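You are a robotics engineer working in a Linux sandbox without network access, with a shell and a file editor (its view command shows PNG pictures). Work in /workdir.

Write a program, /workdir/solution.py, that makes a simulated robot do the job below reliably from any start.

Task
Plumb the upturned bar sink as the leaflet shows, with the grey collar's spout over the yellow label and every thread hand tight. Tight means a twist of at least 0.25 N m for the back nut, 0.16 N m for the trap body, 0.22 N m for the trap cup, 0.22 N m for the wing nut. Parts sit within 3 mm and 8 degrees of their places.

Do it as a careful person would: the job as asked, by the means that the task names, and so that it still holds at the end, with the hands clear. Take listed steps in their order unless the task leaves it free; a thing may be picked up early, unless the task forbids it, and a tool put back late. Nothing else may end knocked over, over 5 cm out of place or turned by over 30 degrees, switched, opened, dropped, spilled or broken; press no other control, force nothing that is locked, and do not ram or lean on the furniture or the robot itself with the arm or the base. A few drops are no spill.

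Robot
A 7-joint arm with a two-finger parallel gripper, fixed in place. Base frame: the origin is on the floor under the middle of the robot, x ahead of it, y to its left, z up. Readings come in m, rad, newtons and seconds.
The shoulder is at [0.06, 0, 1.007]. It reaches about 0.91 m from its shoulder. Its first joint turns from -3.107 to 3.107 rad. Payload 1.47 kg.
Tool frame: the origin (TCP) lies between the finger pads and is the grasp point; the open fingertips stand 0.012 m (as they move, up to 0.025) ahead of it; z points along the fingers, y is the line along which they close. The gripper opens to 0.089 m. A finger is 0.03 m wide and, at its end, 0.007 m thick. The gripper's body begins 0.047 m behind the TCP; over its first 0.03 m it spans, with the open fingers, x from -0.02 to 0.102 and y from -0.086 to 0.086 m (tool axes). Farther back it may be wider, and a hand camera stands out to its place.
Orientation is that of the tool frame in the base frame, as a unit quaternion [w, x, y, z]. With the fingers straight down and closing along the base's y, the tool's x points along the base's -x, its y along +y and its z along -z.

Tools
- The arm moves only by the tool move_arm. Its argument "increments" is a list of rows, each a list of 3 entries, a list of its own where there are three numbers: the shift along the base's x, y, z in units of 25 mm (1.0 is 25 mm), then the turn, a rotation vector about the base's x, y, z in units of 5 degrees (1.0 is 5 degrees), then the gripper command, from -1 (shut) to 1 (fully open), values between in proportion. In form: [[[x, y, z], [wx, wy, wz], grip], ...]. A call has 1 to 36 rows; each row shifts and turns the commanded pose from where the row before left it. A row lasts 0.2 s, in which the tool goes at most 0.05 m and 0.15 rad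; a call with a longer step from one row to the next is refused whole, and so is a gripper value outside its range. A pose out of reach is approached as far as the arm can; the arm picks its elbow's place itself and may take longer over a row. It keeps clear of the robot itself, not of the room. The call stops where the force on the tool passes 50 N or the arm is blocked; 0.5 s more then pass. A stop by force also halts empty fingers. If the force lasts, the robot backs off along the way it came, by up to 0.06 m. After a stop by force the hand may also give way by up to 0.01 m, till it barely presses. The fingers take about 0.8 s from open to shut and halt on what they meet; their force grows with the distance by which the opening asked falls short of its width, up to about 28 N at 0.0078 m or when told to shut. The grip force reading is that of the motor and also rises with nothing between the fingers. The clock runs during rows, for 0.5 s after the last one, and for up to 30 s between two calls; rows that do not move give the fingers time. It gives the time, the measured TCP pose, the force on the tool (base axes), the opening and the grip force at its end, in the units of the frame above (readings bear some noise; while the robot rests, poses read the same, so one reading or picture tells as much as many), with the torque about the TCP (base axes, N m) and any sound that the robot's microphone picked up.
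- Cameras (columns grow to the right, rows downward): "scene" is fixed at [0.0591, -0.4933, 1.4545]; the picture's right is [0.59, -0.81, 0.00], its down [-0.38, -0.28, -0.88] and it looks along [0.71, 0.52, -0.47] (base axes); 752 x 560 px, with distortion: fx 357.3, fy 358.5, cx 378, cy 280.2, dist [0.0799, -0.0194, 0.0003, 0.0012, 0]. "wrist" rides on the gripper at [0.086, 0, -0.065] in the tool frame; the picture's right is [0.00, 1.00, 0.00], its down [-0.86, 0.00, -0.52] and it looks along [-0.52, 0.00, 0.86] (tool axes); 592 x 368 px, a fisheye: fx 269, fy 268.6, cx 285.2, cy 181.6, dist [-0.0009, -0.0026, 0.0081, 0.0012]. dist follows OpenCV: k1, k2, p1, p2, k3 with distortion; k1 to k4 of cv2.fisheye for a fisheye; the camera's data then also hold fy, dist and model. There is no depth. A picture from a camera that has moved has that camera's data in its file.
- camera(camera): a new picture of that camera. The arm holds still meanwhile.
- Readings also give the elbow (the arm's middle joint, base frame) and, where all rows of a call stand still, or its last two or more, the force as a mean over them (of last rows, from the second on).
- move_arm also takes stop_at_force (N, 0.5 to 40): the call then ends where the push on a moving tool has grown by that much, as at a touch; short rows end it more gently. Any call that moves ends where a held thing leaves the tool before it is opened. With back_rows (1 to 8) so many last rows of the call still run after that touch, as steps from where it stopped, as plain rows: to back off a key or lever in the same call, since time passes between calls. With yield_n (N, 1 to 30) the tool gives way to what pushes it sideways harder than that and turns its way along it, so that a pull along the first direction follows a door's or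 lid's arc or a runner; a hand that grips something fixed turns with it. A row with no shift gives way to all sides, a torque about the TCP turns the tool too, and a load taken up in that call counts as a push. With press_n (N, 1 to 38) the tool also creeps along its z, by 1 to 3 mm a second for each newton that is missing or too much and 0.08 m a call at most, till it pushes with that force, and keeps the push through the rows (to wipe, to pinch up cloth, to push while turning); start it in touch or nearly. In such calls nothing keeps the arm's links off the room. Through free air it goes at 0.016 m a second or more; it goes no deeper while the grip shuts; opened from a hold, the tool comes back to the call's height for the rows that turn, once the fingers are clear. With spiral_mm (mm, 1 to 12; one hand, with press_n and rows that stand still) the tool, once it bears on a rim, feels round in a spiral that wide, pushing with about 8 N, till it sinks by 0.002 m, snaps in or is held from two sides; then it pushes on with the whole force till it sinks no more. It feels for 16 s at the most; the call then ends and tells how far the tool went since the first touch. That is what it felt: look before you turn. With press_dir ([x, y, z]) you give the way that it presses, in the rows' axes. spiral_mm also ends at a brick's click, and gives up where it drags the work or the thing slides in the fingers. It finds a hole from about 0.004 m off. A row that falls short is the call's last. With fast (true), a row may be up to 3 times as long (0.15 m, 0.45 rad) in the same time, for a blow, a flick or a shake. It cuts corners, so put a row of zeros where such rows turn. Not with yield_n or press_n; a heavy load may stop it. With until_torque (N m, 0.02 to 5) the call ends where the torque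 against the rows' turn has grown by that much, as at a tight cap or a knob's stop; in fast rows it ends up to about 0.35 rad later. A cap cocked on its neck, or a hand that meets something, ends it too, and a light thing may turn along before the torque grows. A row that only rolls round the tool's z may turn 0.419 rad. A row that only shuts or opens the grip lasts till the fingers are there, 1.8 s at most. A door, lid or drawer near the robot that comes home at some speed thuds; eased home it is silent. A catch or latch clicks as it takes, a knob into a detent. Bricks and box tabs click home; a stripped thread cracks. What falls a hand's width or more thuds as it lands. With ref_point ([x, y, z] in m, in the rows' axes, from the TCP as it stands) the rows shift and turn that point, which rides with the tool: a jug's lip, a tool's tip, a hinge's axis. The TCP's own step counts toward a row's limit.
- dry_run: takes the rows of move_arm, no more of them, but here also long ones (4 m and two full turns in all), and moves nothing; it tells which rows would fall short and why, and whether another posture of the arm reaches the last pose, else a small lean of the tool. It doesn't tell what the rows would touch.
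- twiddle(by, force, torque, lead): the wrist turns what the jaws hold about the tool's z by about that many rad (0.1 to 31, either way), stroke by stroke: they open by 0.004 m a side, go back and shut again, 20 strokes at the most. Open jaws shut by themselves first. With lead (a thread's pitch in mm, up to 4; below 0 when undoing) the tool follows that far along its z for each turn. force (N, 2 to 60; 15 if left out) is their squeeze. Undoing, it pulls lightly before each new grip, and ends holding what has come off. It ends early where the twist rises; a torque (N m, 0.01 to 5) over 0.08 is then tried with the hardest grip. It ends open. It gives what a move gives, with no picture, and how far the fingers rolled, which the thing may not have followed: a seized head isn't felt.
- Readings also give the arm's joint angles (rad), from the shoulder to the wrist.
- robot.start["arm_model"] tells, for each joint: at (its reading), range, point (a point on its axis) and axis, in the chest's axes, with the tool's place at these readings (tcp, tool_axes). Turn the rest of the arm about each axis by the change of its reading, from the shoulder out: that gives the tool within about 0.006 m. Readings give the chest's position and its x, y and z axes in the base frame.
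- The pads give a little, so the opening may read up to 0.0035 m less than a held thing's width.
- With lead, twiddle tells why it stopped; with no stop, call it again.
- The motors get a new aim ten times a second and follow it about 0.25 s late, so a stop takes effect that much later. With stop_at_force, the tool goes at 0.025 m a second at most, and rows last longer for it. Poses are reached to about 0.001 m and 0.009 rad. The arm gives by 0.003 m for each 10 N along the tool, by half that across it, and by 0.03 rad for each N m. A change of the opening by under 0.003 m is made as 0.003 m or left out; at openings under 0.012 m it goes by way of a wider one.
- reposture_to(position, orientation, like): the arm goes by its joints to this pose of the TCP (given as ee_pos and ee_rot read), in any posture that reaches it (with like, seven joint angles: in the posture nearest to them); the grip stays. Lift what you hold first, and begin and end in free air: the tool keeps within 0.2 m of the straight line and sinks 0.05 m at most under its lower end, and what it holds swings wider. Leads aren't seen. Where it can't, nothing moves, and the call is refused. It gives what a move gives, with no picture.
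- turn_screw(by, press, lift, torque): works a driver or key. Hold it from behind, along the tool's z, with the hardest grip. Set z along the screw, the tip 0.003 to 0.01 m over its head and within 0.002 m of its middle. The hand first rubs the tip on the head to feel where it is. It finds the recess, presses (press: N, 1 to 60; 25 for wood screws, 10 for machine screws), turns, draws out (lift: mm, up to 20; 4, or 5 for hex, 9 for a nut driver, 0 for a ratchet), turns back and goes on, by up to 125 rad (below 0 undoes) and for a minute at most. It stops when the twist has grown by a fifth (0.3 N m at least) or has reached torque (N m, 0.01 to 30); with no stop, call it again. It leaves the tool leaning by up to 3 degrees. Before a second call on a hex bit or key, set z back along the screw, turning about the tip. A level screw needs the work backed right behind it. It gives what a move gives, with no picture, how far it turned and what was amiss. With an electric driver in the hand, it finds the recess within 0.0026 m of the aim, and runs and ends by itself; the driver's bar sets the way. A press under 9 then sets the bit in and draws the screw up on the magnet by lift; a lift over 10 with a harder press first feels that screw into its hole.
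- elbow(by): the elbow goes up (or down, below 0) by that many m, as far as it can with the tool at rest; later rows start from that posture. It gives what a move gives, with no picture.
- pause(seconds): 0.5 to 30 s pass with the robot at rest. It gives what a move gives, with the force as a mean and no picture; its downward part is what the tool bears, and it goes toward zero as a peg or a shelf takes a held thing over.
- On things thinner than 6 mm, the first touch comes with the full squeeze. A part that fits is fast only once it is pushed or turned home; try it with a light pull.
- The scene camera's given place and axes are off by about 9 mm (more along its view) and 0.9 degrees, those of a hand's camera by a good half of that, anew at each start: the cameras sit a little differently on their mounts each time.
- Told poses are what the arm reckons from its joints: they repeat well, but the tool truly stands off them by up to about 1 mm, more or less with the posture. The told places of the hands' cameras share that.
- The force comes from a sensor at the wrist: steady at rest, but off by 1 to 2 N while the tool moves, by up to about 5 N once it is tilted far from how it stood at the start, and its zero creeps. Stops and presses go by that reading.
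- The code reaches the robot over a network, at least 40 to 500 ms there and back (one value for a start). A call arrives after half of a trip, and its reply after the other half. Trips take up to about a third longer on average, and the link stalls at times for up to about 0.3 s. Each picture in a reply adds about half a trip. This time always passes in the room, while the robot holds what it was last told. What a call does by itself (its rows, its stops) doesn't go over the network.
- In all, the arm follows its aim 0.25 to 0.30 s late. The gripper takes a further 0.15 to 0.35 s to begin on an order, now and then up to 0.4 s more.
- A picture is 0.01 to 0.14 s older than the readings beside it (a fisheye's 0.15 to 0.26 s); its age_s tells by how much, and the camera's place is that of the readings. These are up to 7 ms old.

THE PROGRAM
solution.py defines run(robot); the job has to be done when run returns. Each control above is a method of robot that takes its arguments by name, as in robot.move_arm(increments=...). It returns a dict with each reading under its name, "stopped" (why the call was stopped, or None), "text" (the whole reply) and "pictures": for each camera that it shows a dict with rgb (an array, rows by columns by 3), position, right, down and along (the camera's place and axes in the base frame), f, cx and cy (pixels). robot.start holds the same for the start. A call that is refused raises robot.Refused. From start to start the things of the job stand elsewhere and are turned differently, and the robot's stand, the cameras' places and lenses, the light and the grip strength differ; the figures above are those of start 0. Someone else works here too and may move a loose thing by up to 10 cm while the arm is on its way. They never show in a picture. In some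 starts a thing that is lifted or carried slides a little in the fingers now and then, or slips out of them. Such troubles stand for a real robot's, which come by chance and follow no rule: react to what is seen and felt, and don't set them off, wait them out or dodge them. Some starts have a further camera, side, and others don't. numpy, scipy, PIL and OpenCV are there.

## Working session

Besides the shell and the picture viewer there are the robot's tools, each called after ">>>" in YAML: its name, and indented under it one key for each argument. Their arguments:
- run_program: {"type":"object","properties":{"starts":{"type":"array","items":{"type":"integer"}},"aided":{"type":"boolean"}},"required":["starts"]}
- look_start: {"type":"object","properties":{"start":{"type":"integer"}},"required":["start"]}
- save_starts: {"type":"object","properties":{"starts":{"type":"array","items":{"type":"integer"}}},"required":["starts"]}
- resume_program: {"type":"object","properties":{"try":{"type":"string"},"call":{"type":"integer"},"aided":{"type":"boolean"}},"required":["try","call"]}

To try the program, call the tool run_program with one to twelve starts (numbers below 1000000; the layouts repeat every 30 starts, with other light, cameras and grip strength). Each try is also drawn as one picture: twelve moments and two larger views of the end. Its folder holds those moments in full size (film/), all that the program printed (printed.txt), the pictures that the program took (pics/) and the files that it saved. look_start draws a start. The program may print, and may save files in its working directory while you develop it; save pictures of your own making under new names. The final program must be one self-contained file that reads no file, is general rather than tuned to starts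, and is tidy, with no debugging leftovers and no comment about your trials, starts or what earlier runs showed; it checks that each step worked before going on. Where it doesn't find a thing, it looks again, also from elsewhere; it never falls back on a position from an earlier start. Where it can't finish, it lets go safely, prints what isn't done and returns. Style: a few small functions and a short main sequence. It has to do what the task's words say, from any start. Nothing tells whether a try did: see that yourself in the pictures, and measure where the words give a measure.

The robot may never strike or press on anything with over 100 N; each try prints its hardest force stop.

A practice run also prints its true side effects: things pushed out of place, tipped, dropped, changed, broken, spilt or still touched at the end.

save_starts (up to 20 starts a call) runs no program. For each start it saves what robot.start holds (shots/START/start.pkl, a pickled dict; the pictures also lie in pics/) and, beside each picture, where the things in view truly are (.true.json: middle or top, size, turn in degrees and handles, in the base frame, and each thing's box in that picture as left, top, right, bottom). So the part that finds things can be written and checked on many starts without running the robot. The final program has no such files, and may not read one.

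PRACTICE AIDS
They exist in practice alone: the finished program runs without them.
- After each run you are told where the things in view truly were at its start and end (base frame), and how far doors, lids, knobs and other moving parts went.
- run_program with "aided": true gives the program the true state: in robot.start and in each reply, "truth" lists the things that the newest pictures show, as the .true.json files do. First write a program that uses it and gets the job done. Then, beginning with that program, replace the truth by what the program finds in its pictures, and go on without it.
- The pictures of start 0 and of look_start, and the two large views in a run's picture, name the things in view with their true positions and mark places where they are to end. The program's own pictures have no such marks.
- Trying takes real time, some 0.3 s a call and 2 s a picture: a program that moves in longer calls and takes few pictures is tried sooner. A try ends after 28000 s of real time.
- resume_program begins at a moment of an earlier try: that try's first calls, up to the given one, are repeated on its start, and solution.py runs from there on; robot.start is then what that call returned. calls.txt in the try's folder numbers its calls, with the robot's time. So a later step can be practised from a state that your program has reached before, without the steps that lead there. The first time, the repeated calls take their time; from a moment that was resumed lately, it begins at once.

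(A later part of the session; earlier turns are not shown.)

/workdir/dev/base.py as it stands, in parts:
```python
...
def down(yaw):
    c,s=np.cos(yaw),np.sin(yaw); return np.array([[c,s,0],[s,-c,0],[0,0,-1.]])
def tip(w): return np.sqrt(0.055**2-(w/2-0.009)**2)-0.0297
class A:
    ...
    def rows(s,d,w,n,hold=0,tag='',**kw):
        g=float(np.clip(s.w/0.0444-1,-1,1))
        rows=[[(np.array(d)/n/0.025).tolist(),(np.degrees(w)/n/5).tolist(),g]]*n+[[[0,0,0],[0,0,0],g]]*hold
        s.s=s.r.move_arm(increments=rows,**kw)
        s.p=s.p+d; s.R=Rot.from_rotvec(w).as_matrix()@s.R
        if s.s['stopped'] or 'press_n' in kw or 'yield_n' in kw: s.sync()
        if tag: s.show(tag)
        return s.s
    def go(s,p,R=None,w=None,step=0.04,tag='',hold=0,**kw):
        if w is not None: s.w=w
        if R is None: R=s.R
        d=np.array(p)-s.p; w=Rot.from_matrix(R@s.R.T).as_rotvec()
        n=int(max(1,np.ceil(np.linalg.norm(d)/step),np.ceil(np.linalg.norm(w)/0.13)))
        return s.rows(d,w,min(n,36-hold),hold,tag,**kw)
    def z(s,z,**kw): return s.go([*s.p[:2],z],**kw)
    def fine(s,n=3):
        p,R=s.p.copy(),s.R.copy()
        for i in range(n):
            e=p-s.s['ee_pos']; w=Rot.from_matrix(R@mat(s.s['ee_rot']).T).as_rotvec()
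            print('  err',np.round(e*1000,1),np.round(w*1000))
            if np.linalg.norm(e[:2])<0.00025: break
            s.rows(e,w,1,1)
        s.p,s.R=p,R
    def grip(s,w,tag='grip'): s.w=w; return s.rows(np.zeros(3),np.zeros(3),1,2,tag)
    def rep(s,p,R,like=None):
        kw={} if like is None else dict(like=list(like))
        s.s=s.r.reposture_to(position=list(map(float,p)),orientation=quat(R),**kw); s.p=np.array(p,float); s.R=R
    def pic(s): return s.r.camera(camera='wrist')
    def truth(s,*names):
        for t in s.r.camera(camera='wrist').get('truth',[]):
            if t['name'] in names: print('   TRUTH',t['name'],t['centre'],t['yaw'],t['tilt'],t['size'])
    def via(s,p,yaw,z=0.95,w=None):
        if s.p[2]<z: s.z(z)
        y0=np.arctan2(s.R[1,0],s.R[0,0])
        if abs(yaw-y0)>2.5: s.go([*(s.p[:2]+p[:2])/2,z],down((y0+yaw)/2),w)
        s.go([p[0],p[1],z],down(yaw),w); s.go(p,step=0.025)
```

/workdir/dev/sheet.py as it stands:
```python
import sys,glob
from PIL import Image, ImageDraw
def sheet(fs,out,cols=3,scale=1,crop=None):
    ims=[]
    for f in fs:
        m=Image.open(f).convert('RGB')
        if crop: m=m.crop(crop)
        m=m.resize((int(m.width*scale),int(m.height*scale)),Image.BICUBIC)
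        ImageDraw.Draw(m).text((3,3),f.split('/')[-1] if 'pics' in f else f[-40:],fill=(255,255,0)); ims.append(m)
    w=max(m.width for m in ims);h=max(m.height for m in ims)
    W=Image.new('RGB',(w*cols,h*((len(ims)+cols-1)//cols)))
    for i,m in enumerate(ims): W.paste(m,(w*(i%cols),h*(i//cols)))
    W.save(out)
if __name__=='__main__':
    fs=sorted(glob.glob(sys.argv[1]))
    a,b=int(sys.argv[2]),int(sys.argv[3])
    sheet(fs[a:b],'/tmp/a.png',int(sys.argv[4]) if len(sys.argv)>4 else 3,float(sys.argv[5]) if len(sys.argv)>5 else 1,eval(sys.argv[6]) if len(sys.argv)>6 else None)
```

```bash
cd /workdir; cut -c1-170 $(ls -d runs/* | tail -1)/printed.txt | grep -v "^in\|^grip" | head -50
```

```text
press t=92.2 p=[0.476, 0.1278, 0.7942] yaw=-1.545 F=[0.0, 0.1, -0.3] T=[-0.02, -0.01, 0.0] o=0.018 g=27.8 j7=1.824  mean force: [-0.71, 0.07, 1.13]
   TRUTH wing nut [0.476, 0.127, 0.776] 93.0 1 [0.04, 0.018, 0.02]
cw t=94.2 p=[0.476, 0.1275, 0.7926] yaw=-2.649 F=[-1.5, -0.6, 2.4] T=[0.02, -0.04, 0.01] o=0.018 g=28.0 j7=2.896 
   TRUTH wing nut [0.476, 0.127, 0.774] 30.0 0 [0.04, 0.018, 0.02]
cw t=112.3 p=[0.4753, 0.1271, 0.7996] yaw=-2.642 F=[-2.2, -1.8, 1.0] T=[0.03, -0.01, 0.04] o=0.004 g=26.0 j7=2.873 
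   TRUTH bar sink [0.474, 0.238, 0.818] -89.0 0 [0.3, 0.23, 0.156]
   TRUTH wing nut [0.476, 0.128, 0.774] -151.0 0 [0.04, 0.018, 0.02]
cw t=130.1 p=[0.4754, 0.1275, 0.7991] yaw=-2.642 F=[-2.5, -1.6, -0.1] T=[0.0, -0.06, 0.04] o=0.004 g=25.8 j7=2.847 
   TRUTH bar sink [0.474, 0.238, 0.818] -89.0 0 [0.3, 0.23, 0.156]
   TRUTH wing nut [0.476, 0.128, 0.773] 29.0 0 [0.04, 0.018, 0.02]
cw t=148.6 p=[0.4757, 0.1272, 0.7997] yaw=-2.646 F=[-2.9, -1.6, 0.8] T=[0.05, -0.03, 0.03] o=0.004 g=25.6 j7=2.827 
   TRUTH bar sink [0.474, 0.237, 0.818] -89.0 0 [0.3, 0.23, 0.156]
   TRUTH wing nut [0.476, 0.128, 0.772] -151.0 0 [0.04, 0.018, 0.02]
cw t=166.8 p=[0.4754, 0.1273, 0.7993] yaw=-2.644 F=[-2.5, -1.2, 0.5] T=[-0.08, 0.0, 0.04] o=0.004 g=25.6 j7=2.8 
   TRUTH bar sink [0.474, 0.238, 0.818] -89.0 0 [0.3, 0.23, 0.156]
   TRUTH wing nut [0.476, 0.128, 0.772] 29.0 0 [0.04, 0.018, 0.02]
cw t=184.6 p=[0.4751, 0.1272, 0.7992] yaw=-2.642 F=[-2.0, -1.1, 0.1] T=[0.02, -0.07, 0.0] o=0.004 g=25.7 j7=2.763 
   TRUTH bar sink [0.474, 0.238, 0.818] -89.0 0 [0.3, 0.23, 0.156]
   TRUTH wing nut [0.476, 0.128, 0.771] -151.0 0 [0.04, 0.018, 0.02]
cw t=203.7 p=[0.4755, 0.1271, 0.7992] yaw=-2.642 F=[-3.1, -1.4, 1.1] T=[0.0, 0.0, 0.03] o=0.004 g=25.5 j7=2.726 
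   TRUTH bar sink [0.474, 0.238, 0.818] -89.0 0 [0.3, 0.23, 0.156]
   TRUTH wing nut [0.476, 0.128, 0.77] 29.0 0 [0.04, 0.018, 0.02]
cw t=221.1 p=[0.4757, 0.1272, 0.7987] yaw=-2.642 F=[-2.1, -1.3, -0.6] T=[-0.02, 0.0, 0.04] o=0.004 g=26.2 j7=2.688 
   TRUTH bar sink [0.474, 0.237, 0.818] -89.0 0 [0.3, 0.23, 0.156]
   TRUTH wing nut [0.476, 0.127, 0.77] -151.0 0 [0.04, 0.018, 0.02]
cw t=238.9 p=[0.4754, 0.1271, 0.7991] yaw=-2.639 F=[-2.1, -2.1, 1.1] T=[-0.03, -0.03, 0.04] o=0.004 g=26.0 j7=2.625 
   TRUTH bar sink [0.474, 0.238, 0.818] -89.0 0 [0.3, 0.23, 0.156]
   TRUTH wing nut [0.476, 0.128, 0.769] 29.0 0 [0.04, 0.018, 0.02]
cw t=258.7 p=[0.4753, 0.1274, 0.7984] yaw=-2.642 F=[-2.3, -1.5, -0.2] T=[-0.04, -0.05, 0.04] o=0.004 g=26.0 j7=2.566 
   TRUTH bar sink [0.474, 0.238, 0.818] -89.0 0 [0.3, 0.23, 0.156]
   TRUTH wing nut [0.476, 0.128, 0.769] -151.0 0 [0.04, 0.018, 0.02]
cw t=278.1 p=[0.4755, 0.1273, 0.7987] yaw=-2.636 F=[-2.7, -1.4, -0.2] T=[-0.03, -0.04, 0.04] o=0.004 g=26.3 j7=2.492 
   TRUTH bar sink [0.474, 0.238, 0.818] -89.0 0 [0.3, 0.23, 0.156]
   TRUTH wing nut [0.476, 0.128, 0.768] 29.0 0 [0.04, 0.018, 0.02]
cw t=295.7 p=[0.4757, 0.1276, 0.7985] yaw=-1.906 F=[-0.7, 0.7, -0.4] T=[-0.12, 0.01, -0.01] o=0.004 g=26.1 j7=1.812 stopped in row 13: the torque grew by the amount asked
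   TRUTH bar sink [0.474, 0.238, 0.818] -89.0 0 [0.3, 0.23, 0.156]
   TRUTH wing nut [0.476, 0.128, 0.767] -109.0 0 [0.04, 0.018, 0.02]
more t=297.4 p=[0.4757, 0.1276, 0.7985] yaw=-1.943 F=[-0.1, 0.2, -0.3] T=[-0.06, -0.01, 0.02] o=0.004 g=26.1 j7=1.845  mean force: [-0.05, 0.0, -0.15]
more t=298.7 p=[0.4757, 0.1276, 0.7985] yaw=-1.984 F=[-0.3, 0.2, -0.1] T=[-0.06, -0.05, 0.03] o=0.004 g=26.3 j7=1.88  mean force: [-0.08, -0.04, -0.18]
more t=300.0 p=[0.4757, 0.1276, 0.7985] yaw=-2.024 F=[-0.1, 0.5, -0.4] T=[-0.04, -0.02, 0.03] o=0.004 g=25.7 j7=1.916  mean force: [-0.2, 0.57, -0.2]
more t=301.4 p=[0.4757, 0.1276, 0.7985] yaw=-2.064 F=[-0.1, 0.4, -0.1] T=[-0.04, 0.01, 0.03] o=0.004 g=25.8 j7=1.948  mean force: [-0.07, 0.63, -0.19]
more t=302.7 p=[0.4757, 0.1276, 0.7985] yaw=-2.103 F=[0.0, 0.3, 0.1] T=[-0.03, -0.04, 0.04] o=0.004 g=25.9 j7=1.983  mean force: [-0.14, 0.32, -0.14]
more t=304.1 p=[0.4757, 0.1276, 0.7985] yaw=-2.143 F=[0.2, 0.3, 0.1] T=[-0.07, -0.02, 0.04] o=0.004 g=25.4 j7=2.018  mean force: [0.17, 0.13, -0.01]
more t=305.4 p=[0.4756, 0.1276, 0.7985] yaw=-2.188 F=[0.3, 0.4, -0.3] T=[-0.07, 0.02, 0.05] o=0.004 g=26.3 j7=2.058  mean force: [0.31, 0.28, -0.15]
more t=306.7 p=[0.4757, 0.1276, 0.7985] yaw=-2.223 F=[-0.2, 0.2, -0.3] T=[-0.01, -0.05, 0.04] o=0.004 g=25.8 j7=2.087  mean force: [0.07, 0.35, -0.23]
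more t=308.1 p=[0.4756, 0.1276, 0.7985] yaw=-2.262 F=[-0.3, 0.6, -0.1] T=[-0.07, -0.03, 0.03] o=0.004 g=25.7 j7=2.121  mean force: [0.08, 0.48, -0.2]
more t=309.4 p=[0.4756, 0.1276, 0.7985] yaw=-2.307 F=[0.1, 0.4, -0.3] T=[-0.07, -0.01, 0.04] o=0.004 g=26.0 j7=2.159  mean force: [-0.08, 0.22, -0.2]
more t=310.8 p=[0.4756, 0.1276, 0.7985] yaw=-2.344 F=[-0.1, 0.2, -0.3] T=[-0.07, -0.01, 0.04] o=0.004 g=26.0 j7=2.19  mean force: [0.14, 0.14, -0.11]
more t=312.1 p=[0.4756, 0.1276, 0.7985] yaw=-2.382 F=[-0.1, 0.1, 0.1] T=[-0.01, -0.04, 0.05] o=0.004 g=26.4 j7=2.225  mean force: [-0.04, 0.3, -0.18]
more t=313.5 p=[0.4756, 0.1276, 0.7985] yaw=-2.424 F=[-0.5, 0.2, 0.0] T=[-0.03, -0.05, 0.04] o=0.004 g=25.8 j7=2.26  mean force: [-0.06, 0.33, -0.27]
```

```bash
cd /workdir; tail -22 runs/009_start1/calls.txt | head -14; cp dev/base.py solution.py; cat >> solution.py <<'E'
def run(robot):
    a=A(robot,0.0)
    Z=np.array([0,0,1.]); O=np.zeros(3); stud=np.array([0.476,0.1277])
    a.z(0.83); z=0.796; y0=np.radians(39)
    for k in range(4):
        a.go([*stud,z+0.014],down(y0-0.7),w=0.016); a.go([*stud,z+0.014],down(y0)); a.go([*stud,z],step=0.007,tag='in')
        a.grip(0.0)
        for i in range(20):
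            a.rows(O,-Z*np.pi/20,1,2,'more')
            if abs(a.s['torque'][2])>0.1: break
        a.truth('wing nut')
        if abs(a.s['torque'][2])>0.1: break
        a.grip(0.016,''); a.z(z+0.014)
    for i in range(24):
        a.rows(O,-Z*0.03,1,2,'fin')
        if abs(a.s['torque'][2])>0.36: break
    a.truth('wing nut','bar sink','blue washer','clamp disc')
    a.grip(0.016); a.z(0.83); a.truth('wing nut','bar sink')
    a.go([*stud,0.83],down(0)); a.go([*(stud+[0,-0.02]),0.83],down(1.596),w=0.0); a.z(0.81)
    a.go([*(stud+[0,0.02]),0.81],step=0.002,stop_at_force=2.5,tag='cam'); a.truth('bar sink')
    a.go([*(stud+[0,-0.02]),0.81])
E
```

```text
163 301.4 s move_arm
164 302.7 s move_arm
165 304.1 s move_arm
166 305.4 s move_arm
167 306.7 s move_arm
168 308.1 s move_arm
169 309.4 s move_arm
170 310.8 s move_arm
171 312.1 s move_arm
172 313.5 s move_arm
173 314.8 s move_arm
174 315.0 s camera
175 316.9 s move_arm
176 317.8 s move_arm
```

>>> resume_program:
  try: "runs/009_start1"
  call: 184
  aided: true

```text
start 1: the program ran to its end; ended at 404 s after 43 calls; force stops 0; side effects: none; picture: runs/010_start1/film.png
truly, at the start (base frame, m): bar sink middle [0.474, 0.238, 0.818], turned -89.0 degrees; black gasket middle [0.402, 0.537, 0.758], turned -91.0 degrees; overflow collar middle [0.52, 0.653, 0.749], turned -38.0 degrees; black gasket middle [0.4, 0.461, 0.758], turned -91.0 degrees; dip tube middle [0.329, 0.042, 0.777], turned -28.0 degrees; red seal middle [0.478, 0.535, 0.758], turned -91.0 degrees; blue washer middle [0.476, 0.459, 0.758], turned -91.0 degrees; clamp disc middle [0.608, -0.094, 0.744], turned -147.0 degrees; back nut middle [0.41, 0.627, 0.746], turned -99.0 degrees; trap body middle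 [0.653, 0.155, 0.765], turned -93.0 degrees; trap cup middle [0.782, 0.008, 0.768], turned 150.0 degrees; wing nut middle [0.479, -0.048, 0.75], turned 82.0 degrees
truly, at the end (base frame, m): bar sink middle [0.474, 0.238, 0.818], turned -89.0 degrees; black gasket middle [0.402, 0.537, 0.758], turned -91.0 degrees; overflow collar middle [0.52, 0.653, 0.749], turned -38.0 degrees; black gasket middle [0.4, 0.461, 0.758], turned -91.0 degrees; dip tube middle [0.329, 0.042, 0.777], turned -28.0 degrees; red seal middle [0.478, 0.535, 0.758], turned -91.0 degrees; clamp disc middle [0.476, 0.128, 0.752], turned -178.0 degrees; back nut middle [0.41, 0.627, 0.746], turned -99.0 degrees; trap body middle [0.653, 0.155, 0.765], turned -93.0 degrees; trap cup middle [0.782, 0.008, 0.768], turned 150.0 degrees; wing nut middle [0.476, 0.128, 0.767], turned 157.0 degrees; seal rest middle [0.439, 0.498, 0.748], turned -91.0 degrees; waste leaflet middle [0.858, 0.294, 0.873], turned -95.0 degrees
 [0.03, 0.54, -0.3]
fin t=374.6 p=[0.4758, 0.1275, 0.7959] yaw=-0.212 F=[0.0, 0.6, -0.2] T=[-0.07, 0.01, 0.07] o=0.0072 g=27.6 j7=0.166  mean force: [-0.04, 0.52, -0.15]
fin t=375.9 p=[0.4758, 0.1275, 0.7959] yaw=-0.237 F=[0.0, 0.1, 0.1] T=[-0.02, -0.02, 0.1] o=0.0072 g=27.9 j7=0.187  mean force: [-0.07, 0.29, -0.12]
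fin t=377.3 p=[0.4758, 0.1275, 0.7959] yaw=-0.269 F=[0.1, 0.3, -0.3] T=[-0.09, -0.03, 0.11] o=0.0072 g=28.1 j7=0.218  mean force: [0.15, 0.05, -0.23]
fin t=378.7 p=[0.4758, 0.1275, 0.7959] yaw=-0.297 F=[0.2, 0.1, -0.6] T=[-0.06, 0.0, 0.15] o=0.0072 g=27.3 j7=0.243  mean force: [0.24, -0.1, -0.14]
fin t=380.0 p=[0.4758, 0.1275, 0.7959] yaw=-0.325 F=[0.0, 0.0, -0.1] T=[-0.03, -0.03, 0.15] o=0.0076 g=28.1 j7=0.269  mean force: [0.08, 0.11, -0.14]
fin t=381.4 p=[0.4758, 0.1275, 0.7959] yaw=-0.362 F=[0.0, 0.5, -0.1] T=[-0.07, -0.01, 0.12] o=0.0076 g=28.1 j7=0.3  mean force: [0.02, 0.56, -0.14]
fin t=382.8 p=[0.4758, 0.1275, 0.7959] yaw=-0.384 F=[0.0, 0.7, -0.2] T=[-0.08, 0.0, 0.11] o=0.0076 g=28.3 j7=0.321  mean force: [0.02, 0.48, -0.15]
fin t=384.1 p=[0.4757, 0.1275, 0.7959] yaw=-0.419 F=[0.1, 0.9, -0.3] T=[-0.09, 0.02, 0.1] o=0.0076 g=27.4 j7=0.353  mean force: [0.13, 0.55, -0.32]
fin t=385.5 p=[0.4757, 0.1275, 0.7959] yaw=-0.446 F=[0.2, 0.4, -0.1] T=[-0.06, 0.0, 0.11] o=0.0076 g=27.4 j7=0.375  mean force: [0.22, 0.42, -0.32]
fin t=386.9 p=[0.4757, 0.1275, 0.7959] yaw=-0.476 F=[0.2, 0.7, -0.2] T=[-0.13, 0.02, 0.09] o=0.0076 g=27.9 j7=0.405  mean force: [0.2, 0.21, -0.3]
fin t=388.2 p=[0.4757, 0.1275, 0.7959] yaw=-0.505 F=[-0.1, 0.1, -0.2] T=[-0.06, -0.03, 0.11] o=0.0076 g=27.8 j7=0.431  mean force: [0.08, 0.15, -0.17]
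   TRUTH bar sink [0.474, 0.238, 0.818] -89.0 0 [0.3, 0.23, 0.156]
   TRUTH blue washer [0.476, 0.128, 0.746] 91.0 0 [0.042, 0.042, 0.004]
   TRUTH clamp disc [0.476, 0.128, 0.752] -178.0 0 [0.044, 0.044, 0.009]
   TRUTH wing nut [0.476, 0.128, 0.767] 157.0 0 [0.04, 0.018, 0.02]
grip t=390.3 p=[0.4757, 0.1275, 0.7958] yaw=-0.516 F=[-0.3, 0.4, -0.5] T=[-0.06, -0.04, 0.01] o=0.0164 g=0.1 j7=0.44  mean force: [0.0, 0.41, -0.28]
   TRUTH bar sink [0.474, 0.238, 0.818] -89.0 0 [0.3, 0.23, 0.156]
   TRUTH wing nut [0.476, 0.128, 0.767] 157.0 0 [0.04, 0.018, 0.02]
cam t=402.2 p=[0.4756, 0.144, 0.8095] yaw=1.593 F=[0.2, 0.3, -0.3] T=[-0.06, 0.02, 0.0] o=0.0 g=21.6 j7=-1.457 stopped in row 20: the force on the tool changed by as much as was asked; the commanded pose now lie
   TRUTH bar sink [0.474, 0.238, 0.818] -89.0 0 [0.3, 0.23, 0.156]
```

```bash
cd /workdir; cut -c1-120 $(ls -d runs/* | tail -1)/printed.txt | grep -v "^in\|^grip" | head -30
```

```text
more t=352.7 p=[0.4761, 0.1277, 0.7959] yaw=0.528 F=[0.2, 0.4, -0.1] T=[-0.06, 0.0, 0.05] o=0.0076 g=27.5 j7=-0.492  mea
more t=354.0 p=[0.4759, 0.1275, 0.7959] yaw=0.364 F=[-0.6, -0.1, 0.0] T=[-0.05, 0.0, 0.01] o=0.0076 g=27.4 j7=-0.339  me
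more t=355.4 p=[0.4759, 0.1275, 0.7959] yaw=0.210 F=[0.0, 0.3, -0.4] T=[-0.04, 0.04, 0.11] o=0.0076 g=27.8 j7=-0.201  me
   TRUTH wing nut [0.476, 0.128, 0.767] -161.0 0 [0.04, 0.018, 0.02]
fin t=357.0 p=[0.4759, 0.1275, 0.7959] yaw=0.184 F=[0.1, 0.1, -0.2] T=[-0.02, 0.0, 0.13] o=0.0076 g=28.5 j7=-0.175  mean
fin t=358.4 p=[0.4759, 0.1275, 0.7959] yaw=0.154 F=[-0.2, 0.3, -0.3] T=[-0.09, -0.03, 0.12] o=0.0076 g=27.3 j7=-0.148  m
fin t=359.7 p=[0.4759, 0.1275, 0.7959] yaw=0.122 F=[0.3, 0.3, -0.1] T=[-0.09, 0.01, 0.11] o=0.0076 g=28.0 j7=-0.117  mea
fin t=361.1 p=[0.4759, 0.1275, 0.7959] yaw=0.092 F=[0.1, -0.1, -0.3] T=[-0.02, -0.01, 0.12] o=0.0076 g=27.8 j7=-0.091  m
fin t=362.4 p=[0.4758, 0.1275, 0.7959] yaw=0.062 F=[-0.1, 0.2, -0.1] T=[-0.02, -0.02, 0.1] o=0.0076 g=28.3 j7=-0.061  me
fin t=363.8 p=[0.4758, 0.1275, 0.7959] yaw=0.034 F=[-0.1, 0.7, 0.0] T=[-0.08, -0.02, 0.1] o=0.0076 g=27.7 j7=-0.037  mea
fin t=365.1 p=[0.4758, 0.1275, 0.7959] yaw=0.000 F=[0.0, 0.5, -0.1] T=[-0.04, 0.0, 0.09] o=0.0076 g=27.8 j7=-0.007  mean
fin t=366.5 p=[0.4758, 0.1275, 0.7959] yaw=-0.028 F=[0.1, 0.2, -0.4] T=[-0.04, 0.01, 0.08] o=0.0076 g=27.8 j7=0.019  mea
fin t=367.9 p=[0.4758, 0.1275, 0.7959] yaw=-0.058 F=[0.3, 0.0, -0.2] T=[-0.04, 0.02, 0.09] o=0.0076 g=28.3 j7=0.028  mea
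fin t=369.2 p=[0.4758, 0.1275, 0.7959] yaw=-0.090 F=[0.0, -0.1, -0.4] T=[-0.05, -0.03, 0.09] o=0.0076 g=28.2 j7=0.058  m
fin t=370.5 p=[0.4758, 0.1275, 0.7959] yaw=-0.120 F=[0.2, -0.3, -0.3] T=[0.01, 0.03, 0.07] o=0.0076 g=27.9 j7=0.086  mea
fin t=371.9 p=[0.4758, 0.1275, 0.7959] yaw=-0.150 F=[0.0, 0.3, -0.3] T=[-0.05, -0.01, 0.07] o=0.0076 g=28.2 j7=0.112  me
fin t=373.2 p=[0.4758, 0.1275, 0.7959] yaw=-0.176 F=[0.0, 0.5, -0.4] T=[-0.04, 0.01, 0.02] o=0.0076 g=27.6 j7=0.134  mea
fin t=374.6 p=[0.4758, 0.1275, 0.7959] yaw=-0.212 F=[0.0, 0.6, -0.2] T=[-0.07, 0.01, 0.07] o=0.0072 g=27.6 j7=0.166  mea
fin t=375.9 p=[0.4758, 0.1275, 0.7959] yaw=-0.237 F=[0.0, 0.1, 0.1] T=[-0.02, -0.02, 0.1] o=0.0072 g=27.9 j7=0.187  mean
fin t=377.3 p=[0.4758, 0.1275, 0.7959] yaw=-0.269 F=[0.1, 0.3, -0.3] T=[-0.09, -0.03, 0.11] o=0.0072 g=28.1 j7=0.218  me
fin t=378.7 p=[0.4758, 0.1275, 0.7959] yaw=-0.297 F=[0.2, 0.1, -0.6] T=[-0.06, 0.0, 0.15] o=0.0072 g=27.3 j7=0.243  mean
fin t=380.0 p=[0.4758, 0.1275, 0.7959] yaw=-0.325 F=[0.0, 0.0, -0.1] T=[-0.03, -0.03, 0.15] o=0.0076 g=28.1 j7=0.269  me
fin t=381.4 p=[0.4758, 0.1275, 0.7959] yaw=-0.362 F=[0.0, 0.5, -0.1] T=[-0.07, -0.01, 0.12] o=0.0076 g=28.1 j7=0.3  mean
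fin t=382.8 p=[0.4758, 0.1275, 0.7959] yaw=-0.384 F=[0.0, 0.7, -0.2] T=[-0.08, 0.0, 0.11] o=0.0076 g=28.3 j7=0.321  mean
fin t=384.1 p=[0.4757, 0.1275, 0.7959] yaw=-0.419 F=[0.1, 0.9, -0.3] T=[-0.09, 0.02, 0.1] o=0.0076 g=27.4 j7=0.353  mean
fin t=385.5 p=[0.4757, 0.1275, 0.7959] yaw=-0.446 F=[0.2, 0.4, -0.1] T=[-0.06, 0.0, 0.11] o=0.0076 g=27.4 j7=0.375  mean
fin t=386.9 p=[0.4757, 0.1275, 0.7959] yaw=-0.476 F=[0.2, 0.7, -0.2] T=[-0.13, 0.02, 0.09] o=0.0076 g=27.9 j7=0.405  mea
fin t=388.2 p=[0.4757, 0.1275, 0.7959] yaw=-0.505 F=[-0.1, 0.1, -0.2] T=[-0.06, -0.03, 0.11] o=0.0076 g=27.8 j7=0.431  m
   TRUTH bar sink [0.474, 0.238, 0.818] -89.0 0 [0.3, 0.23, 0.156]
   TRUTH blue washer [0.476, 0.128, 0.746] 91.0 0 [0.042, 0.042, 0.004]
```

```bash
cd /workdir; cp dev/base.py solution.py; cat >> solution.py <<'E'
def run(robot):
    a=A(robot,0.0)
    Z=np.array([0,0,1.]); O=np.zeros(3); stud=np.array([0.476,0.1277]); tail=np.array([0.4727,0.2729])
    a.z(0.83); z=0.795; y0=np.radians(39)
    for k in range(3):
        a.go([*stud,z+0.012],down(y0),w=0.013); a.go([*stud,z],step=0.006,tag='in')
        for i in range(23):
            a.rows(O,-Z*0.15,1,0,'more')
            if abs(a.s['torque'][2])>0.1: break
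        a.truth('wing nut')
        if abs(a.s['torque'][2])>0.1: break
        a.z(z+0.012); a.go([*stud,z+0.012],down(y0-1.5))
    for i in range(24):
        a.rows(O,-Z*0.03,1,0,'fin')
        if abs(a.s['torque'][2])>0.36: break
    a.truth('wing nut','bar sink','blue washer','clamp disc')
    a.rows(O,Z*0.2,2); a.z(0.83); a.truth('wing nut','bar sink')
    a.via([0.402,0.5375,0.80],1.555,w=0.068)
    a.z(0.754+tip(0.058),step=0.01); a.pic()
    a.grip(0.056); a.pic()
    a.z(0.80,step=0.01,tag='up'); a.truth('black gasket')
    a.via([*tail,0.925],0.8); a.fine(); a.truth('black gasket')
    a.z(0.841+tip(0.058),step=0.002,stop_at_force=3,tag='down'); a.truth('black gasket')
    a.grip(0.068); a.z(0.93,step=0.02); a.truth('black gasket','bar sink')
E
```

```text
(no output)
```

>>> resume_program:
  try: "runs/009_start1"
  call: 184
  aided: true

```text
start 1: the program ran to its end; ended at 407 s after 50 calls; force stops 0; side effects: none; picture: runs/011_start1/film.png
truly, at the start (base frame, m): bar sink middle [0.474, 0.238, 0.818], turned -89.0 degrees; black gasket middle [0.402, 0.537, 0.758], turned -91.0 degrees; overflow collar middle [0.52, 0.653, 0.749], turned -38.0 degrees; black gasket middle [0.4, 0.461, 0.758], turned -91.0 degrees; dip tube middle [0.329, 0.042, 0.777], turned -28.0 degrees; red seal middle [0.478, 0.535, 0.758], turned -91.0 degrees; blue washer middle [0.476, 0.459, 0.758], turned -91.0 degrees; clamp disc middle [0.608, -0.094, 0.744], turned -147.0 degrees; back nut middle [0.41, 0.627, 0.746], turned -99.0 degrees; trap body middle [0.653, 0.155, 0.765], turned -93.0 degrees; trap cup middle [0.782, 0.008, 0.768], turned 150.0 degrees; wing nut middle [0.479, -0.048, 0.75], turned 82.0 degrees
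truly, at the end (base frame, m): bar sink middle [0.474, 0.238, 0.818], turned -89.0 degrees; black gasket middle [0.4, 0.537, 0.758], turned -92.0 degrees; overflow collar middle [0.52, 0.653, 0.749], turned -38.0 degrees; black gasket middle [0.4, 0.461, 0.758], turned -91.0 degrees; dip tube middle [0.329, 0.042, 0.777], turned -28.0 degrees; red seal middle [0.478, 0.535, 0.758], turned -91.0 degrees; clamp disc middle [0.476, 0.128, 0.752], turned -179.0 degrees; back nut middle [0.41, 0.627, 0.746], turned -99.0 degrees; trap body middle [0.653, 0.155, 0.765], turned -93.0 degrees; trap cup middle [0.782, 0.008, 0.768], turned 150.0 degrees; wing nut middle [0.476, 0.128, 0.767], turned 67.0 degrees; seal rest middle [0.439, 0.498, 0.748], turned -91.0 degrees; waste leaflet middle [0.858, 0.294, 0.873], turned -95.0 degrees
[-0.04, -0.02, 0.04] o=0.0132 g=1.2 j7=1.335 
more t=361.7 p=[0.4756, 0.128, 0.7939] yaw=-1.714 F=[0.2, 0.4, -0.2] T=[-0.06, -0.04, 0.05] o=0.0136 g=0.9 j7=1.461 
more t=362.7 p=[0.4757, 0.1281, 0.7939] yaw=-1.867 F=[-0.1, 1.2, -0.3] T=[-0.07, 0.03, 0.08] o=0.014 g=2.4 j7=1.599 
more t=364.2 p=[0.4757, 0.1281, 0.7939] yaw=-2.017 F=[-0.3, 0.4, -0.6] T=[-0.06, -0.05, 0.0] o=0.0204 g=0.1 j7=1.73 
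more t=366.4 p=[0.4756, 0.1278, 0.7936] yaw=-2.165 F=[0.1, 0.4, -0.3] T=[-0.06, 0.0, 0.01] o=0.0132 g=0.0 j7=1.862 
more t=367.9 p=[0.4758, 0.128, 0.7937] yaw=-2.304 F=[0.1, 0.1, -0.2] T=[-0.04, -0.02, 0.47] o=0.0156 g=11.5 j7=1.974 
   TRUTH wing nut [0.476, 0.128, 0.767] 69.0 0 [0.04, 0.018, 0.02]
fin t=369.2 p=[0.4758, 0.128, 0.7937] yaw=-2.333 F=[0.2, -0.4, -0.3] T=[0.08, -0.04, 0.53] o=0.0156 g=15.4 j7=2.0 
   TRUTH bar sink [0.474, 0.238, 0.818] -89.0 0 [0.3, 0.23, 0.156]
   TRUTH blue washer [0.476, 0.128, 0.746] 91.0 0 [0.042, 0.042, 0.004]
   TRUTH clamp disc [0.476, 0.128, 0.752] -179.0 0 [0.044, 0.044, 0.009]
   TRUTH wing nut [0.476, 0.128, 0.767] 67.0 0 [0.04, 0.018, 0.02]
   TRUTH bar sink [0.474, 0.238, 0.818] -89.0 0 [0.3, 0.23, 0.156]
   TRUTH wing nut [0.476, 0.128, 0.767] 67.0 0 [0.04, 0.018, 0.02]
grip t=386.6 p=[0.4006, 0.5387, 0.7752] yaw=1.559 F=[0.0, 0.7, -0.3] T=[-0.11, 0.0, 0.01] o=0.0564 g=0.6 j7=-0.82  mean force: [0.03, 0.45, -0.18]
up t=388.2 p=[0.4008, 0.5385, 0.8] yaw=1.559 F=[-0.2, 0.5, -0.4] T=[-0.07, -0.03, 0.0] o=0.056 g=0.1 j7=-0.822 
   TRUTH black gasket [0.4, 0.537, 0.758] -92.0 0 [0.058, 0.058, 0.005]
   TRUTH black gasket [0.4, 0.461, 0.758] -91.0 0 [0.058, 0.058, 0.005]
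  err [ 0.7 -0.9  0. ] [-4. -2. -1.]
  err [ 0.5 -0.4 -0.1] [ 3.  3. -1.]
  err [ 0.1  0.2 -0.2] [-4. -2. -4.]
   TRUTH black gasket [0.4, 0.537, 0.758] -92.0 0 [0.058, 0.058, 0.005]
   TRUTH black gasket [0.4, 0.461, 0.758] -91.0 0 [0.058, 0.058, 0.005]
down t=402.9 p=[0.4727, 0.2732, 0.8621] yaw=0.804 F=[-0.3, 0.6, 1.7] T=[-0.1, -0.03, 0.0] o=0.056 g=0.2 j7=-0.464 
   TRUTH black gasket [0.4, 0.537, 0.758] -92.0 0 [0.058, 0.058, 0.005]
   TRUTH black gasket [0.4, 0.461, 0.758] -91.0 0 [0.058, 0.058, 0.005]
grip t=405.2 p=[0.4728, 0.2732, 0.8609] yaw=0.804 F=[0.2, 0.3, 0.0] T=[-0.05, 0.02, 0.01] o=0.068 g=0.1 j7=-0.466  mean force: [0.03, 0.54, 0.47]
   TRUTH bar sink [0.474, 0.238, 0.818] -89.0 0 [0.3, 0.23, 0.156]
   TRUTH black gasket [0.4, 0.537, 0.758] -92.0 0 [0.058, 0.058, 0.005]
   TRUTH black gasket [0.4, 0.461, 0.758] -91.0 0 [0.058, 0.058, 0.005]
```

```bash
cd /workdir; cut -c1-120 $(ls -d runs/* | tail -1)/printed.txt | head -32; cd dev;  python3 sheet.py "../$(cd ..; ls -d runs/* | tail -1)/pics/*wrist.png" -8 100 4 1.2 '(100,60,470,368)'
```

```text
in t=346.5 p=[0.4756, 0.1277, 0.7936] yaw=0.683 F=[-0.1, -0.1, -0.1] T=[0.01, -0.03, 0.01] o=0.0128 g=0.0 j7=-0.635 
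more t=347.4 p=[0.4756, 0.1275, 0.7938] yaw=0.526 F=[-0.1, 0.3, -0.2] T=[-0.05, -0.02, 0.01] o=0.0128 g=0.0 j7=-0.49 
more t=348.4 p=[0.4756, 0.1275, 0.7938] yaw=0.378 F=[-0.1, 0.2, -0.8] T=[-0.04, -0.04, 0.02] o=0.0132 g=0.9 j7=-0.353 
more t=349.4 p=[0.4756, 0.1275, 0.7938] yaw=0.226 F=[0.1, -0.1, -0.5] T=[-0.06, 0.02, 0.04] o=0.0136 g=1.2 j7=-0.213 
more t=350.3 p=[0.4756, 0.1275, 0.7938] yaw=0.082 F=[-0.1, 0.5, 0.0] T=[-0.02, 0.01, 0.04] o=0.0136 g=1.1 j7=-0.099 
more t=351.2 p=[0.4756, 0.1275, 0.7938] yaw=-0.068 F=[0.2, 0.7, -0.5] T=[-0.08, 0.02, 0.04] o=0.0136 g=0.7 j7=0.038 
more t=352.2 p=[0.4755, 0.1275, 0.7938] yaw=-0.216 F=[0.1, 0.4, -0.3] T=[-0.1, 0.0, 0.04] o=0.0136 g=1.1 j7=0.171 
more t=353.2 p=[0.4755, 0.1275, 0.7938] yaw=-0.368 F=[-0.3, 0.3, -0.3] T=[-0.05, -0.04, 0.04] o=0.0136 g=1.1 j7=0.309 
more t=354.1 p=[0.4755, 0.1275, 0.7938] yaw=-0.522 F=[-0.2, 0.7, -0.5] T=[-0.06, 0.01, 0.04] o=0.0136 g=1.1 j7=0.447 
more t=355.1 p=[0.4753, 0.1276, 0.7938] yaw=-0.673 F=[-0.2, 0.4, -0.6] T=[-0.05, -0.02, 0.04] o=0.0136 g=0.9 j7=0.56 
more t=356.0 p=[0.4753, 0.1277, 0.7938] yaw=-0.821 F=[-0.2, 0.9, -0.3] T=[-0.07, -0.03, 0.03] o=0.0136 g=1.6 j7=0.691 
more t=356.9 p=[0.4753, 0.1277, 0.7938] yaw=-0.968 F=[-0.3, 0.9, -0.7] T=[-0.05, -0.01, 0.04] o=0.0136 g=1.3 j7=0.822 
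more t=357.9 p=[0.4753, 0.1278, 0.7938] yaw=-1.117 F=[0.2, 0.3, -0.4] T=[-0.05, 0.0, 0.04] o=0.0136 g=1.3 j7=0.953 
more t=358.8 p=[0.4755, 0.1279, 0.7938] yaw=-1.270 F=[0.1, 0.7, 0.0] T=[-0.08, 0.05, 0.04] o=0.0136 g=1.5 j7=1.089 
more t=359.8 p=[0.4756, 0.1279, 0.7938] yaw=-1.421 F=[0.0, 0.6, -0.7] T=[-0.07, -0.01, 0.05] o=0.0136 g=1.1 j7=1.22 
more t=360.7 p=[0.4756, 0.1279, 0.7939] yaw=-1.568 F=[0.2, 0.1, -0.4] T=[-0.04, -0.02, 0.04] o=0.0132 g=1.2 j7=1.335 
more t=361.7 p=[0.4756, 0.128, 0.7939] yaw=-1.714 F=[0.2, 0.4, -0.2] T=[-0.06, -0.04, 0.05] o=0.0136 g=0.9 j7=1.461 
more t=362.7 p=[0.4757, 0.1281, 0.7939] yaw=-1.867 F=[-0.1, 1.2, -0.3] T=[-0.07, 0.03, 0.08] o=0.014 g=2.4 j7=1.599 
more t=364.2 p=[0.4757, 0.1281, 0.7939] yaw=-2.017 F=[-0.3, 0.4, -0.6] T=[-0.06, -0.05, 0.0] o=0.0204 g=0.1 j7=1.73 
more t=366.4 p=[0.4756, 0.1278, 0.7936] yaw=-2.165 F=[0.1, 0.4, -0.3] T=[-0.06, 0.0, 0.01] o=0.0132 g=0.0 j7=1.862 
more t=367.9 p=[0.4758, 0.128, 0.7937] yaw=-2.304 F=[0.1, 0.1, -0.2] T=[-0.04, -0.02, 0.47] o=0.0156 g=11.5 j7=1.974 
   TRUTH wing nut [0.476, 0.128, 0.767] 69.0 0 [0.04, 0.018, 0.02]
fin t=369.2 p=[0.4758, 0.128, 0.7937] yaw=-2.333 F=[0.2, -0.4, -0.3] T=[0.08, -0.04, 0.53] o=0.0156 g=15.4 j7=2.0 
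   TRUTH bar sink [0.474, 0.238, 0.818] -89.0 0 [0.3, 0.23, 0.156]
   TRUTH blue washer [0.476, 0.128, 0.746] 91.0 0 [0.042, 0.042, 0.004]
   TRUTH clamp disc [0.476, 0.128, 0.752] -179.0 0 [0.044, 0.044, 0.009]
   TRUTH wing nut [0.476, 0.128, 0.767] 67.0 0 [0.04, 0.018, 0.02]
   TRUTH bar sink [0.474, 0.238, 0.818] -89.0 0 [0.3, 0.23, 0.156]
   TRUTH wing nut [0.476, 0.128, 0.767] 67.0 0 [0.04, 0.018, 0.02]
grip t=386.6 p=[0.4006, 0.5387, 0.7752] yaw=1.559 F=[0.0, 0.7, -0.3] T=[-0.11, 0.0, 0.01] o=0.0564 g=0.6 j7=-0.82  mean 
up t=388.2 p=[0.4008, 0.5385, 0.8] yaw=1.559 F=[-0.2, 0.5, -0.4] T=[-0.07, -0.03, 0.0] o=0.056 g=0.1 j7=-0.822 
   TRUTH black gasket [0.4, 0.537, 0.758] -92.0 0 [0.058, 0.058, 0.005]
```

View /tmp/a.png

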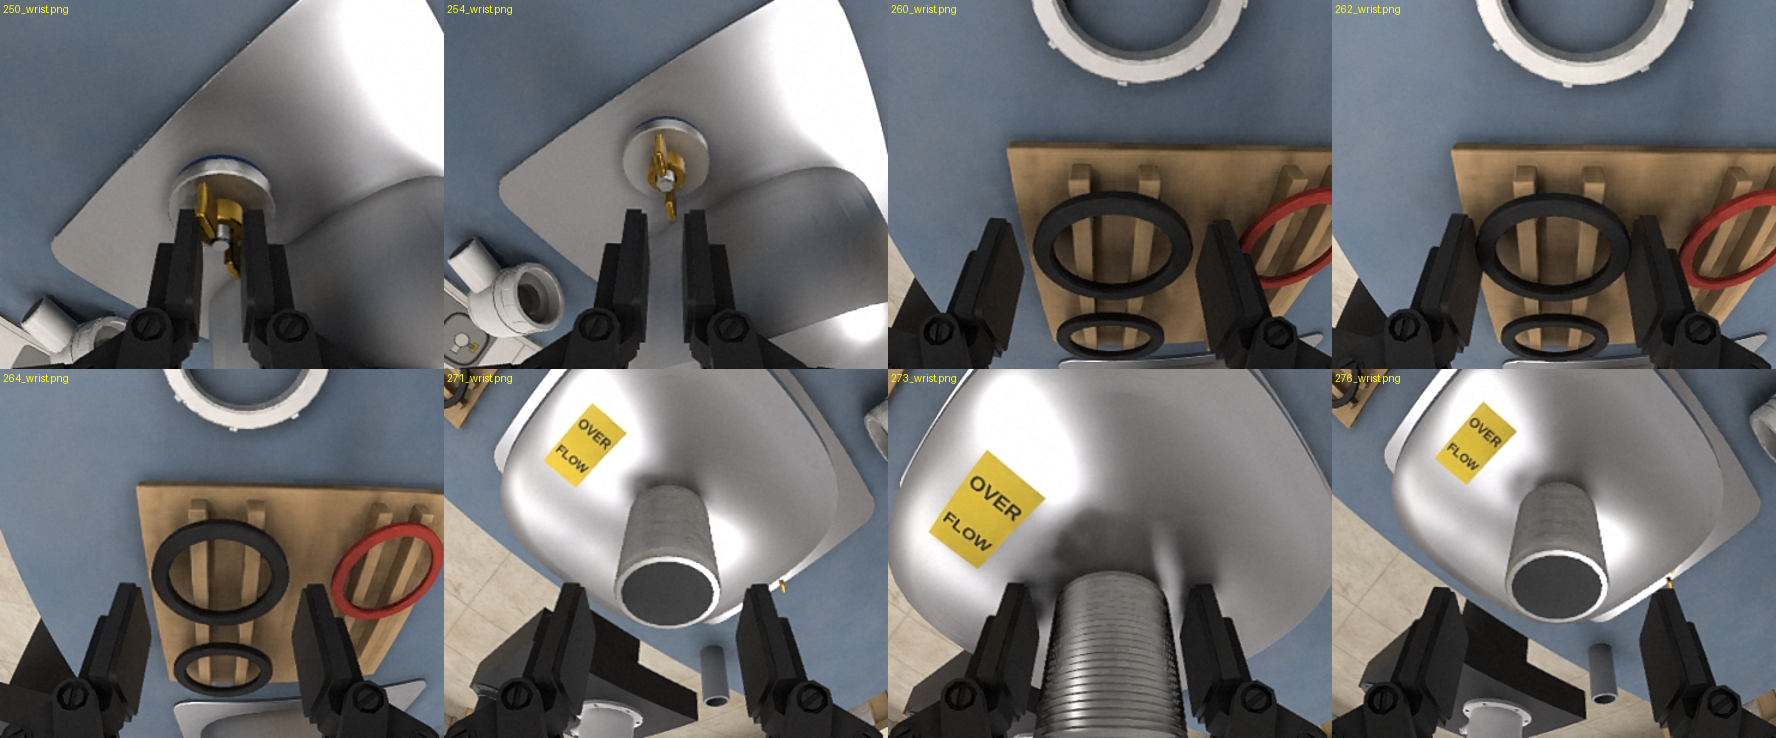

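```bash
cd /workdir; cp dev/base.py solution.py; cat >> solution.py <<'E'
def run(robot):
    a=A(robot)
    Z=np.array([0,0,1.]); O=np.zeros(3); tail=np.array([0.4727,0.2729])
    a.rep([0.45,0.3,1.0],down(0),[0.4,-0.3,0,1.8,0,1.5,0.4])
    a.via([0.402,0.5375,0.80],1.555,w=0.068)
    a.z(0.754+tip(0.058),step=0.01); a.pic()
    for w in (0.055,0.052,0.049,0.04,0.0):
        a.grip(w); a.pic()
    a.grip(0.068); a.pic(); a.grip(0.054)
    a.z(0.80,step=0.01,tag='up'); a.truth('black gasket')
    a.via([*tail,0.925],0.8); a.truth('black gasket')
    a.z(0.841+tip(0.058),step=0.002,stop_at_force=3,tag='down'); a.truth('black gasket')
    a.grip(0.068); a.z(0.93,step=0.02); a.truth('black gasket','bar sink')
E
```

```text
(no output)
```

>>> run_program:
  starts: [1]
  aided: true

```text
start 1: the program ran to its end; ended at 46 s after 29 calls; force stops 0; side effects: none; picture: runs/012_start1/film.png
truly, at the start (base frame, m): bar sink middle [0.474, 0.238, 0.818], turned -89.0 degrees; black gasket middle [0.402, 0.537, 0.758], turned -91.0 degrees; overflow collar middle [0.52, 0.653, 0.749], turned -38.0 degrees; black gasket middle [0.4, 0.461, 0.758], turned -91.0 degrees; dip tube middle [0.329, 0.042, 0.777], turned -28.0 degrees; red seal middle [0.478, 0.535, 0.758], turned -91.0 degrees; blue washer middle [0.476, 0.459, 0.758], turned -91.0 degrees; clamp disc middle [0.608, -0.094, 0.744], turned -147.0 degrees; back nut middle [0.41, 0.627, 0.746], turned -99.0 degrees; trap body middle [0.653, 0.155, 0.765], turned -93.0 degrees; trap cup middle [0.782, 0.008, 0.768], turned 150.0 degrees; wing nut middle [0.479, -0.048, 0.75], turned 82.0 degrees
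truly, at the end (base frame, m): bar sink middle [0.474, 0.238, 0.818], turned -89.0 degrees; black gasket middle [0.402, 0.537, 0.758], turned -91.0 degrees; overflow collar middle [0.52, 0.653, 0.749], turned -38.0 degrees; black gasket middle [0.401, 0.461, 0.758], turned -91.0 degrees; dip tube middle [0.329, 0.042, 0.777], turned -28.0 degrees; red seal middle [0.478, 0.535, 0.758], turned -91.0 degrees; blue washer middle [0.477, 0.459, 0.758], turned -91.0 degrees; clamp disc middle [0.608, -0.094, 0.744], turned -147.0 degrees; back nut middle [0.41, 0.627, 0.746], turned -99.0 degrees; trap body middle [0.653, 0.155, 0.765], turned -93.0 degrees; trap cup middle [0.782, 0.008, 0.768], turned 150.0 degrees; wing nut middle [0.479, -0.048, 0.75], turned 82.0 degrees; seal rest middle [0.44, 0.498, 0.748], turned -91.0 degrees; waste leaflet middle [0.858, 0.294, 0.873], turned -95.0 degrees
grip t=13.4 p=[0.4026, 0.5378, 0.7758] yaw=1.554 F=[0.3, -0.2, 0.6] T=[0.02, 0.04, 0.0] o=0.0552 g=0.9 j7=-0.36  mean force: [0.1, -0.08, 0.16]
grip t=16.0 p=[0.4023, 0.5375, 0.7746] yaw=1.554 F=[0.1, 0.0, 0.0] T=[-0.01, 0.01, 0.0] o=0.0532 g=1.1 j7=-0.36  mean force: [0.11, -0.02, 0.36]
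grip t=18.2 p=[0.4023, 0.5376, 0.7748] yaw=1.554 F=[0.1, -0.1, 0.1] T=[0.02, 0.0, 0.0] o=0.0496 g=1.4 j7=-0.36  mean force: [0.06, -0.02, 0.1]
grip t=20.2 p=[0.4025, 0.5376, 0.7753] yaw=1.554 F=[0.2, 0.4, 1.1] T=[-0.02, 0.01, 0.01] o=0.0408 g=2.3 j7=-0.36  mean force: [0.05, 0.0, 0.86]
grip t=22.4 p=[0.4024, 0.5376, 0.7755] yaw=1.554 F=[0.3, 0.2, -0.1] T=[0.1, -0.02, 0.03] o=0.0296 g=27.3 j7=-0.36  mean force: [0.17, 0.09, 0.82]
grip t=24.7 p=[0.4025, 0.5377, 0.7755] yaw=1.554 F=[0.2, 0.0, 0.1] T=[0.01, 0.03, 0.0] o=0.0684 g=0.1 j7=-0.36  mean force: [0.15, -0.03, -0.04]
grip t=26.7 p=[0.4025, 0.5377, 0.7755] yaw=1.554 F=[0.3, 0.1, -0.1] T=[-0.03, 0.05, 0.01] o=0.054 g=0.9 j7=-0.36  mean force: [0.18, -0.02, 0.02]
up t=28.1 p=[0.4022, 0.5376, 0.8002] yaw=1.554 F=[0.3, 0.2, -0.2] T=[-0.03, 0.05, 0.0] o=0.054 g=0.6 j7=-0.367 
   TRUTH black gasket [0.402, 0.537, 0.778] -91.0 0 [0.058, 0.058, 0.005]
   TRUTH black gasket [0.401, 0.461, 0.758] -91.0 0 [0.058, 0.058, 0.005]
   TRUTH black gasket [0.402, 0.537, 0.758] -91.0 0 [0.058, 0.058, 0.005]
   TRUTH black gasket [0.401, 0.461, 0.758] -91.0 0 [0.058, 0.058, 0.005]
down t=42.4 p=[0.4725, 0.2733, 0.8623] yaw=0.797 F=[0.0, 0.2, 0.5] T=[-0.04, 0.01, 0.0] o=0.0536 g=0.1 j7=-0.166 stopped in row 32: the force on the tool changed by as much as was asked; the commanded pose now lie
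   TRUTH black gasket [0.402, 0.537, 0.758] -91.0 0 [0.058, 0.058, 0.005]
   TRUTH black gasket [0.401, 0.461, 0.758] -91.0 0 [0.058, 0.058, 0.005]
grip t=44.4 p=[0.4724, 0.2733, 0.8623] yaw=0.797 F=[-0.2, 0.3, -0.2] T=[-0.04, -0.03, 0.01] o=0.0684 g=0.0 j7=-0.166  mean force: [0.09, 0.16, 0.04]
   TRUTH bar sink [0.474, 0.238, 0.818] -89.0 0 [0.3, 0.23, 0.156]
   TRUTH black gasket [0.402, 0.537, 0.758] -91.0 0 [0.058, 0.058, 0.005]
   TRUTH black gasket [0.401, 0.461, 0.758] -91.0 0 [0.058, 0.058, 0.005]
```

```bash
cd /workdir; cut -c1-120 $(ls -d runs/* | tail -1)/printed.txt | head -8; cd dev;  python3 sheet.py "../$(cd ..; ls -d runs/* | tail -1)/pics/*wrist.png" -11 100 4 1.4 '(130,130,440,368)'
```

```text
grip t=13.4 p=[0.4026, 0.5378, 0.7758] yaw=1.554 F=[0.3, -0.2, 0.6] T=[0.02, 0.04, 0.0] o=0.0552 g=0.9 j7=-0.36  mean fo
grip t=16.0 p=[0.4023, 0.5375, 0.7746] yaw=1.554 F=[0.1, 0.0, 0.0] T=[-0.01, 0.01, 0.0] o=0.0532 g=1.1 j7=-0.36  mean fo
grip t=18.2 p=[0.4023, 0.5376, 0.7748] yaw=1.554 F=[0.1, -0.1, 0.1] T=[0.02, 0.0, 0.0] o=0.0496 g=1.4 j7=-0.36  mean for
grip t=20.2 p=[0.4025, 0.5376, 0.7753] yaw=1.554 F=[0.2, 0.4, 1.1] T=[-0.02, 0.01, 0.01] o=0.0408 g=2.3 j7=-0.36  mean f
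grip t=22.4 p=[0.4024, 0.5376, 0.7755] yaw=1.554 F=[0.3, 0.2, -0.1] T=[0.1, -0.02, 0.03] o=0.0296 g=27.3 j7=-0.36  mean 
grip t=24.7 p=[0.4025, 0.5377, 0.7755] yaw=1.554 F=[0.2, 0.0, 0.1] T=[0.01, 0.03, 0.0] o=0.0684 g=0.1 j7=-0.36  mean for
grip t=26.7 p=[0.4025, 0.5377, 0.7755] yaw=1.554 F=[0.3, 0.1, -0.1] T=[-0.03, 0.05, 0.01] o=0.054 g=0.9 j7=-0.36  mean f
up t=28.1 p=[0.4022, 0.5376, 0.8002] yaw=1.554 F=[0.3, 0.2, -0.2] T=[-0.03, 0.05, 0.0] o=0.054 g=0.6 j7=-0.367 
```

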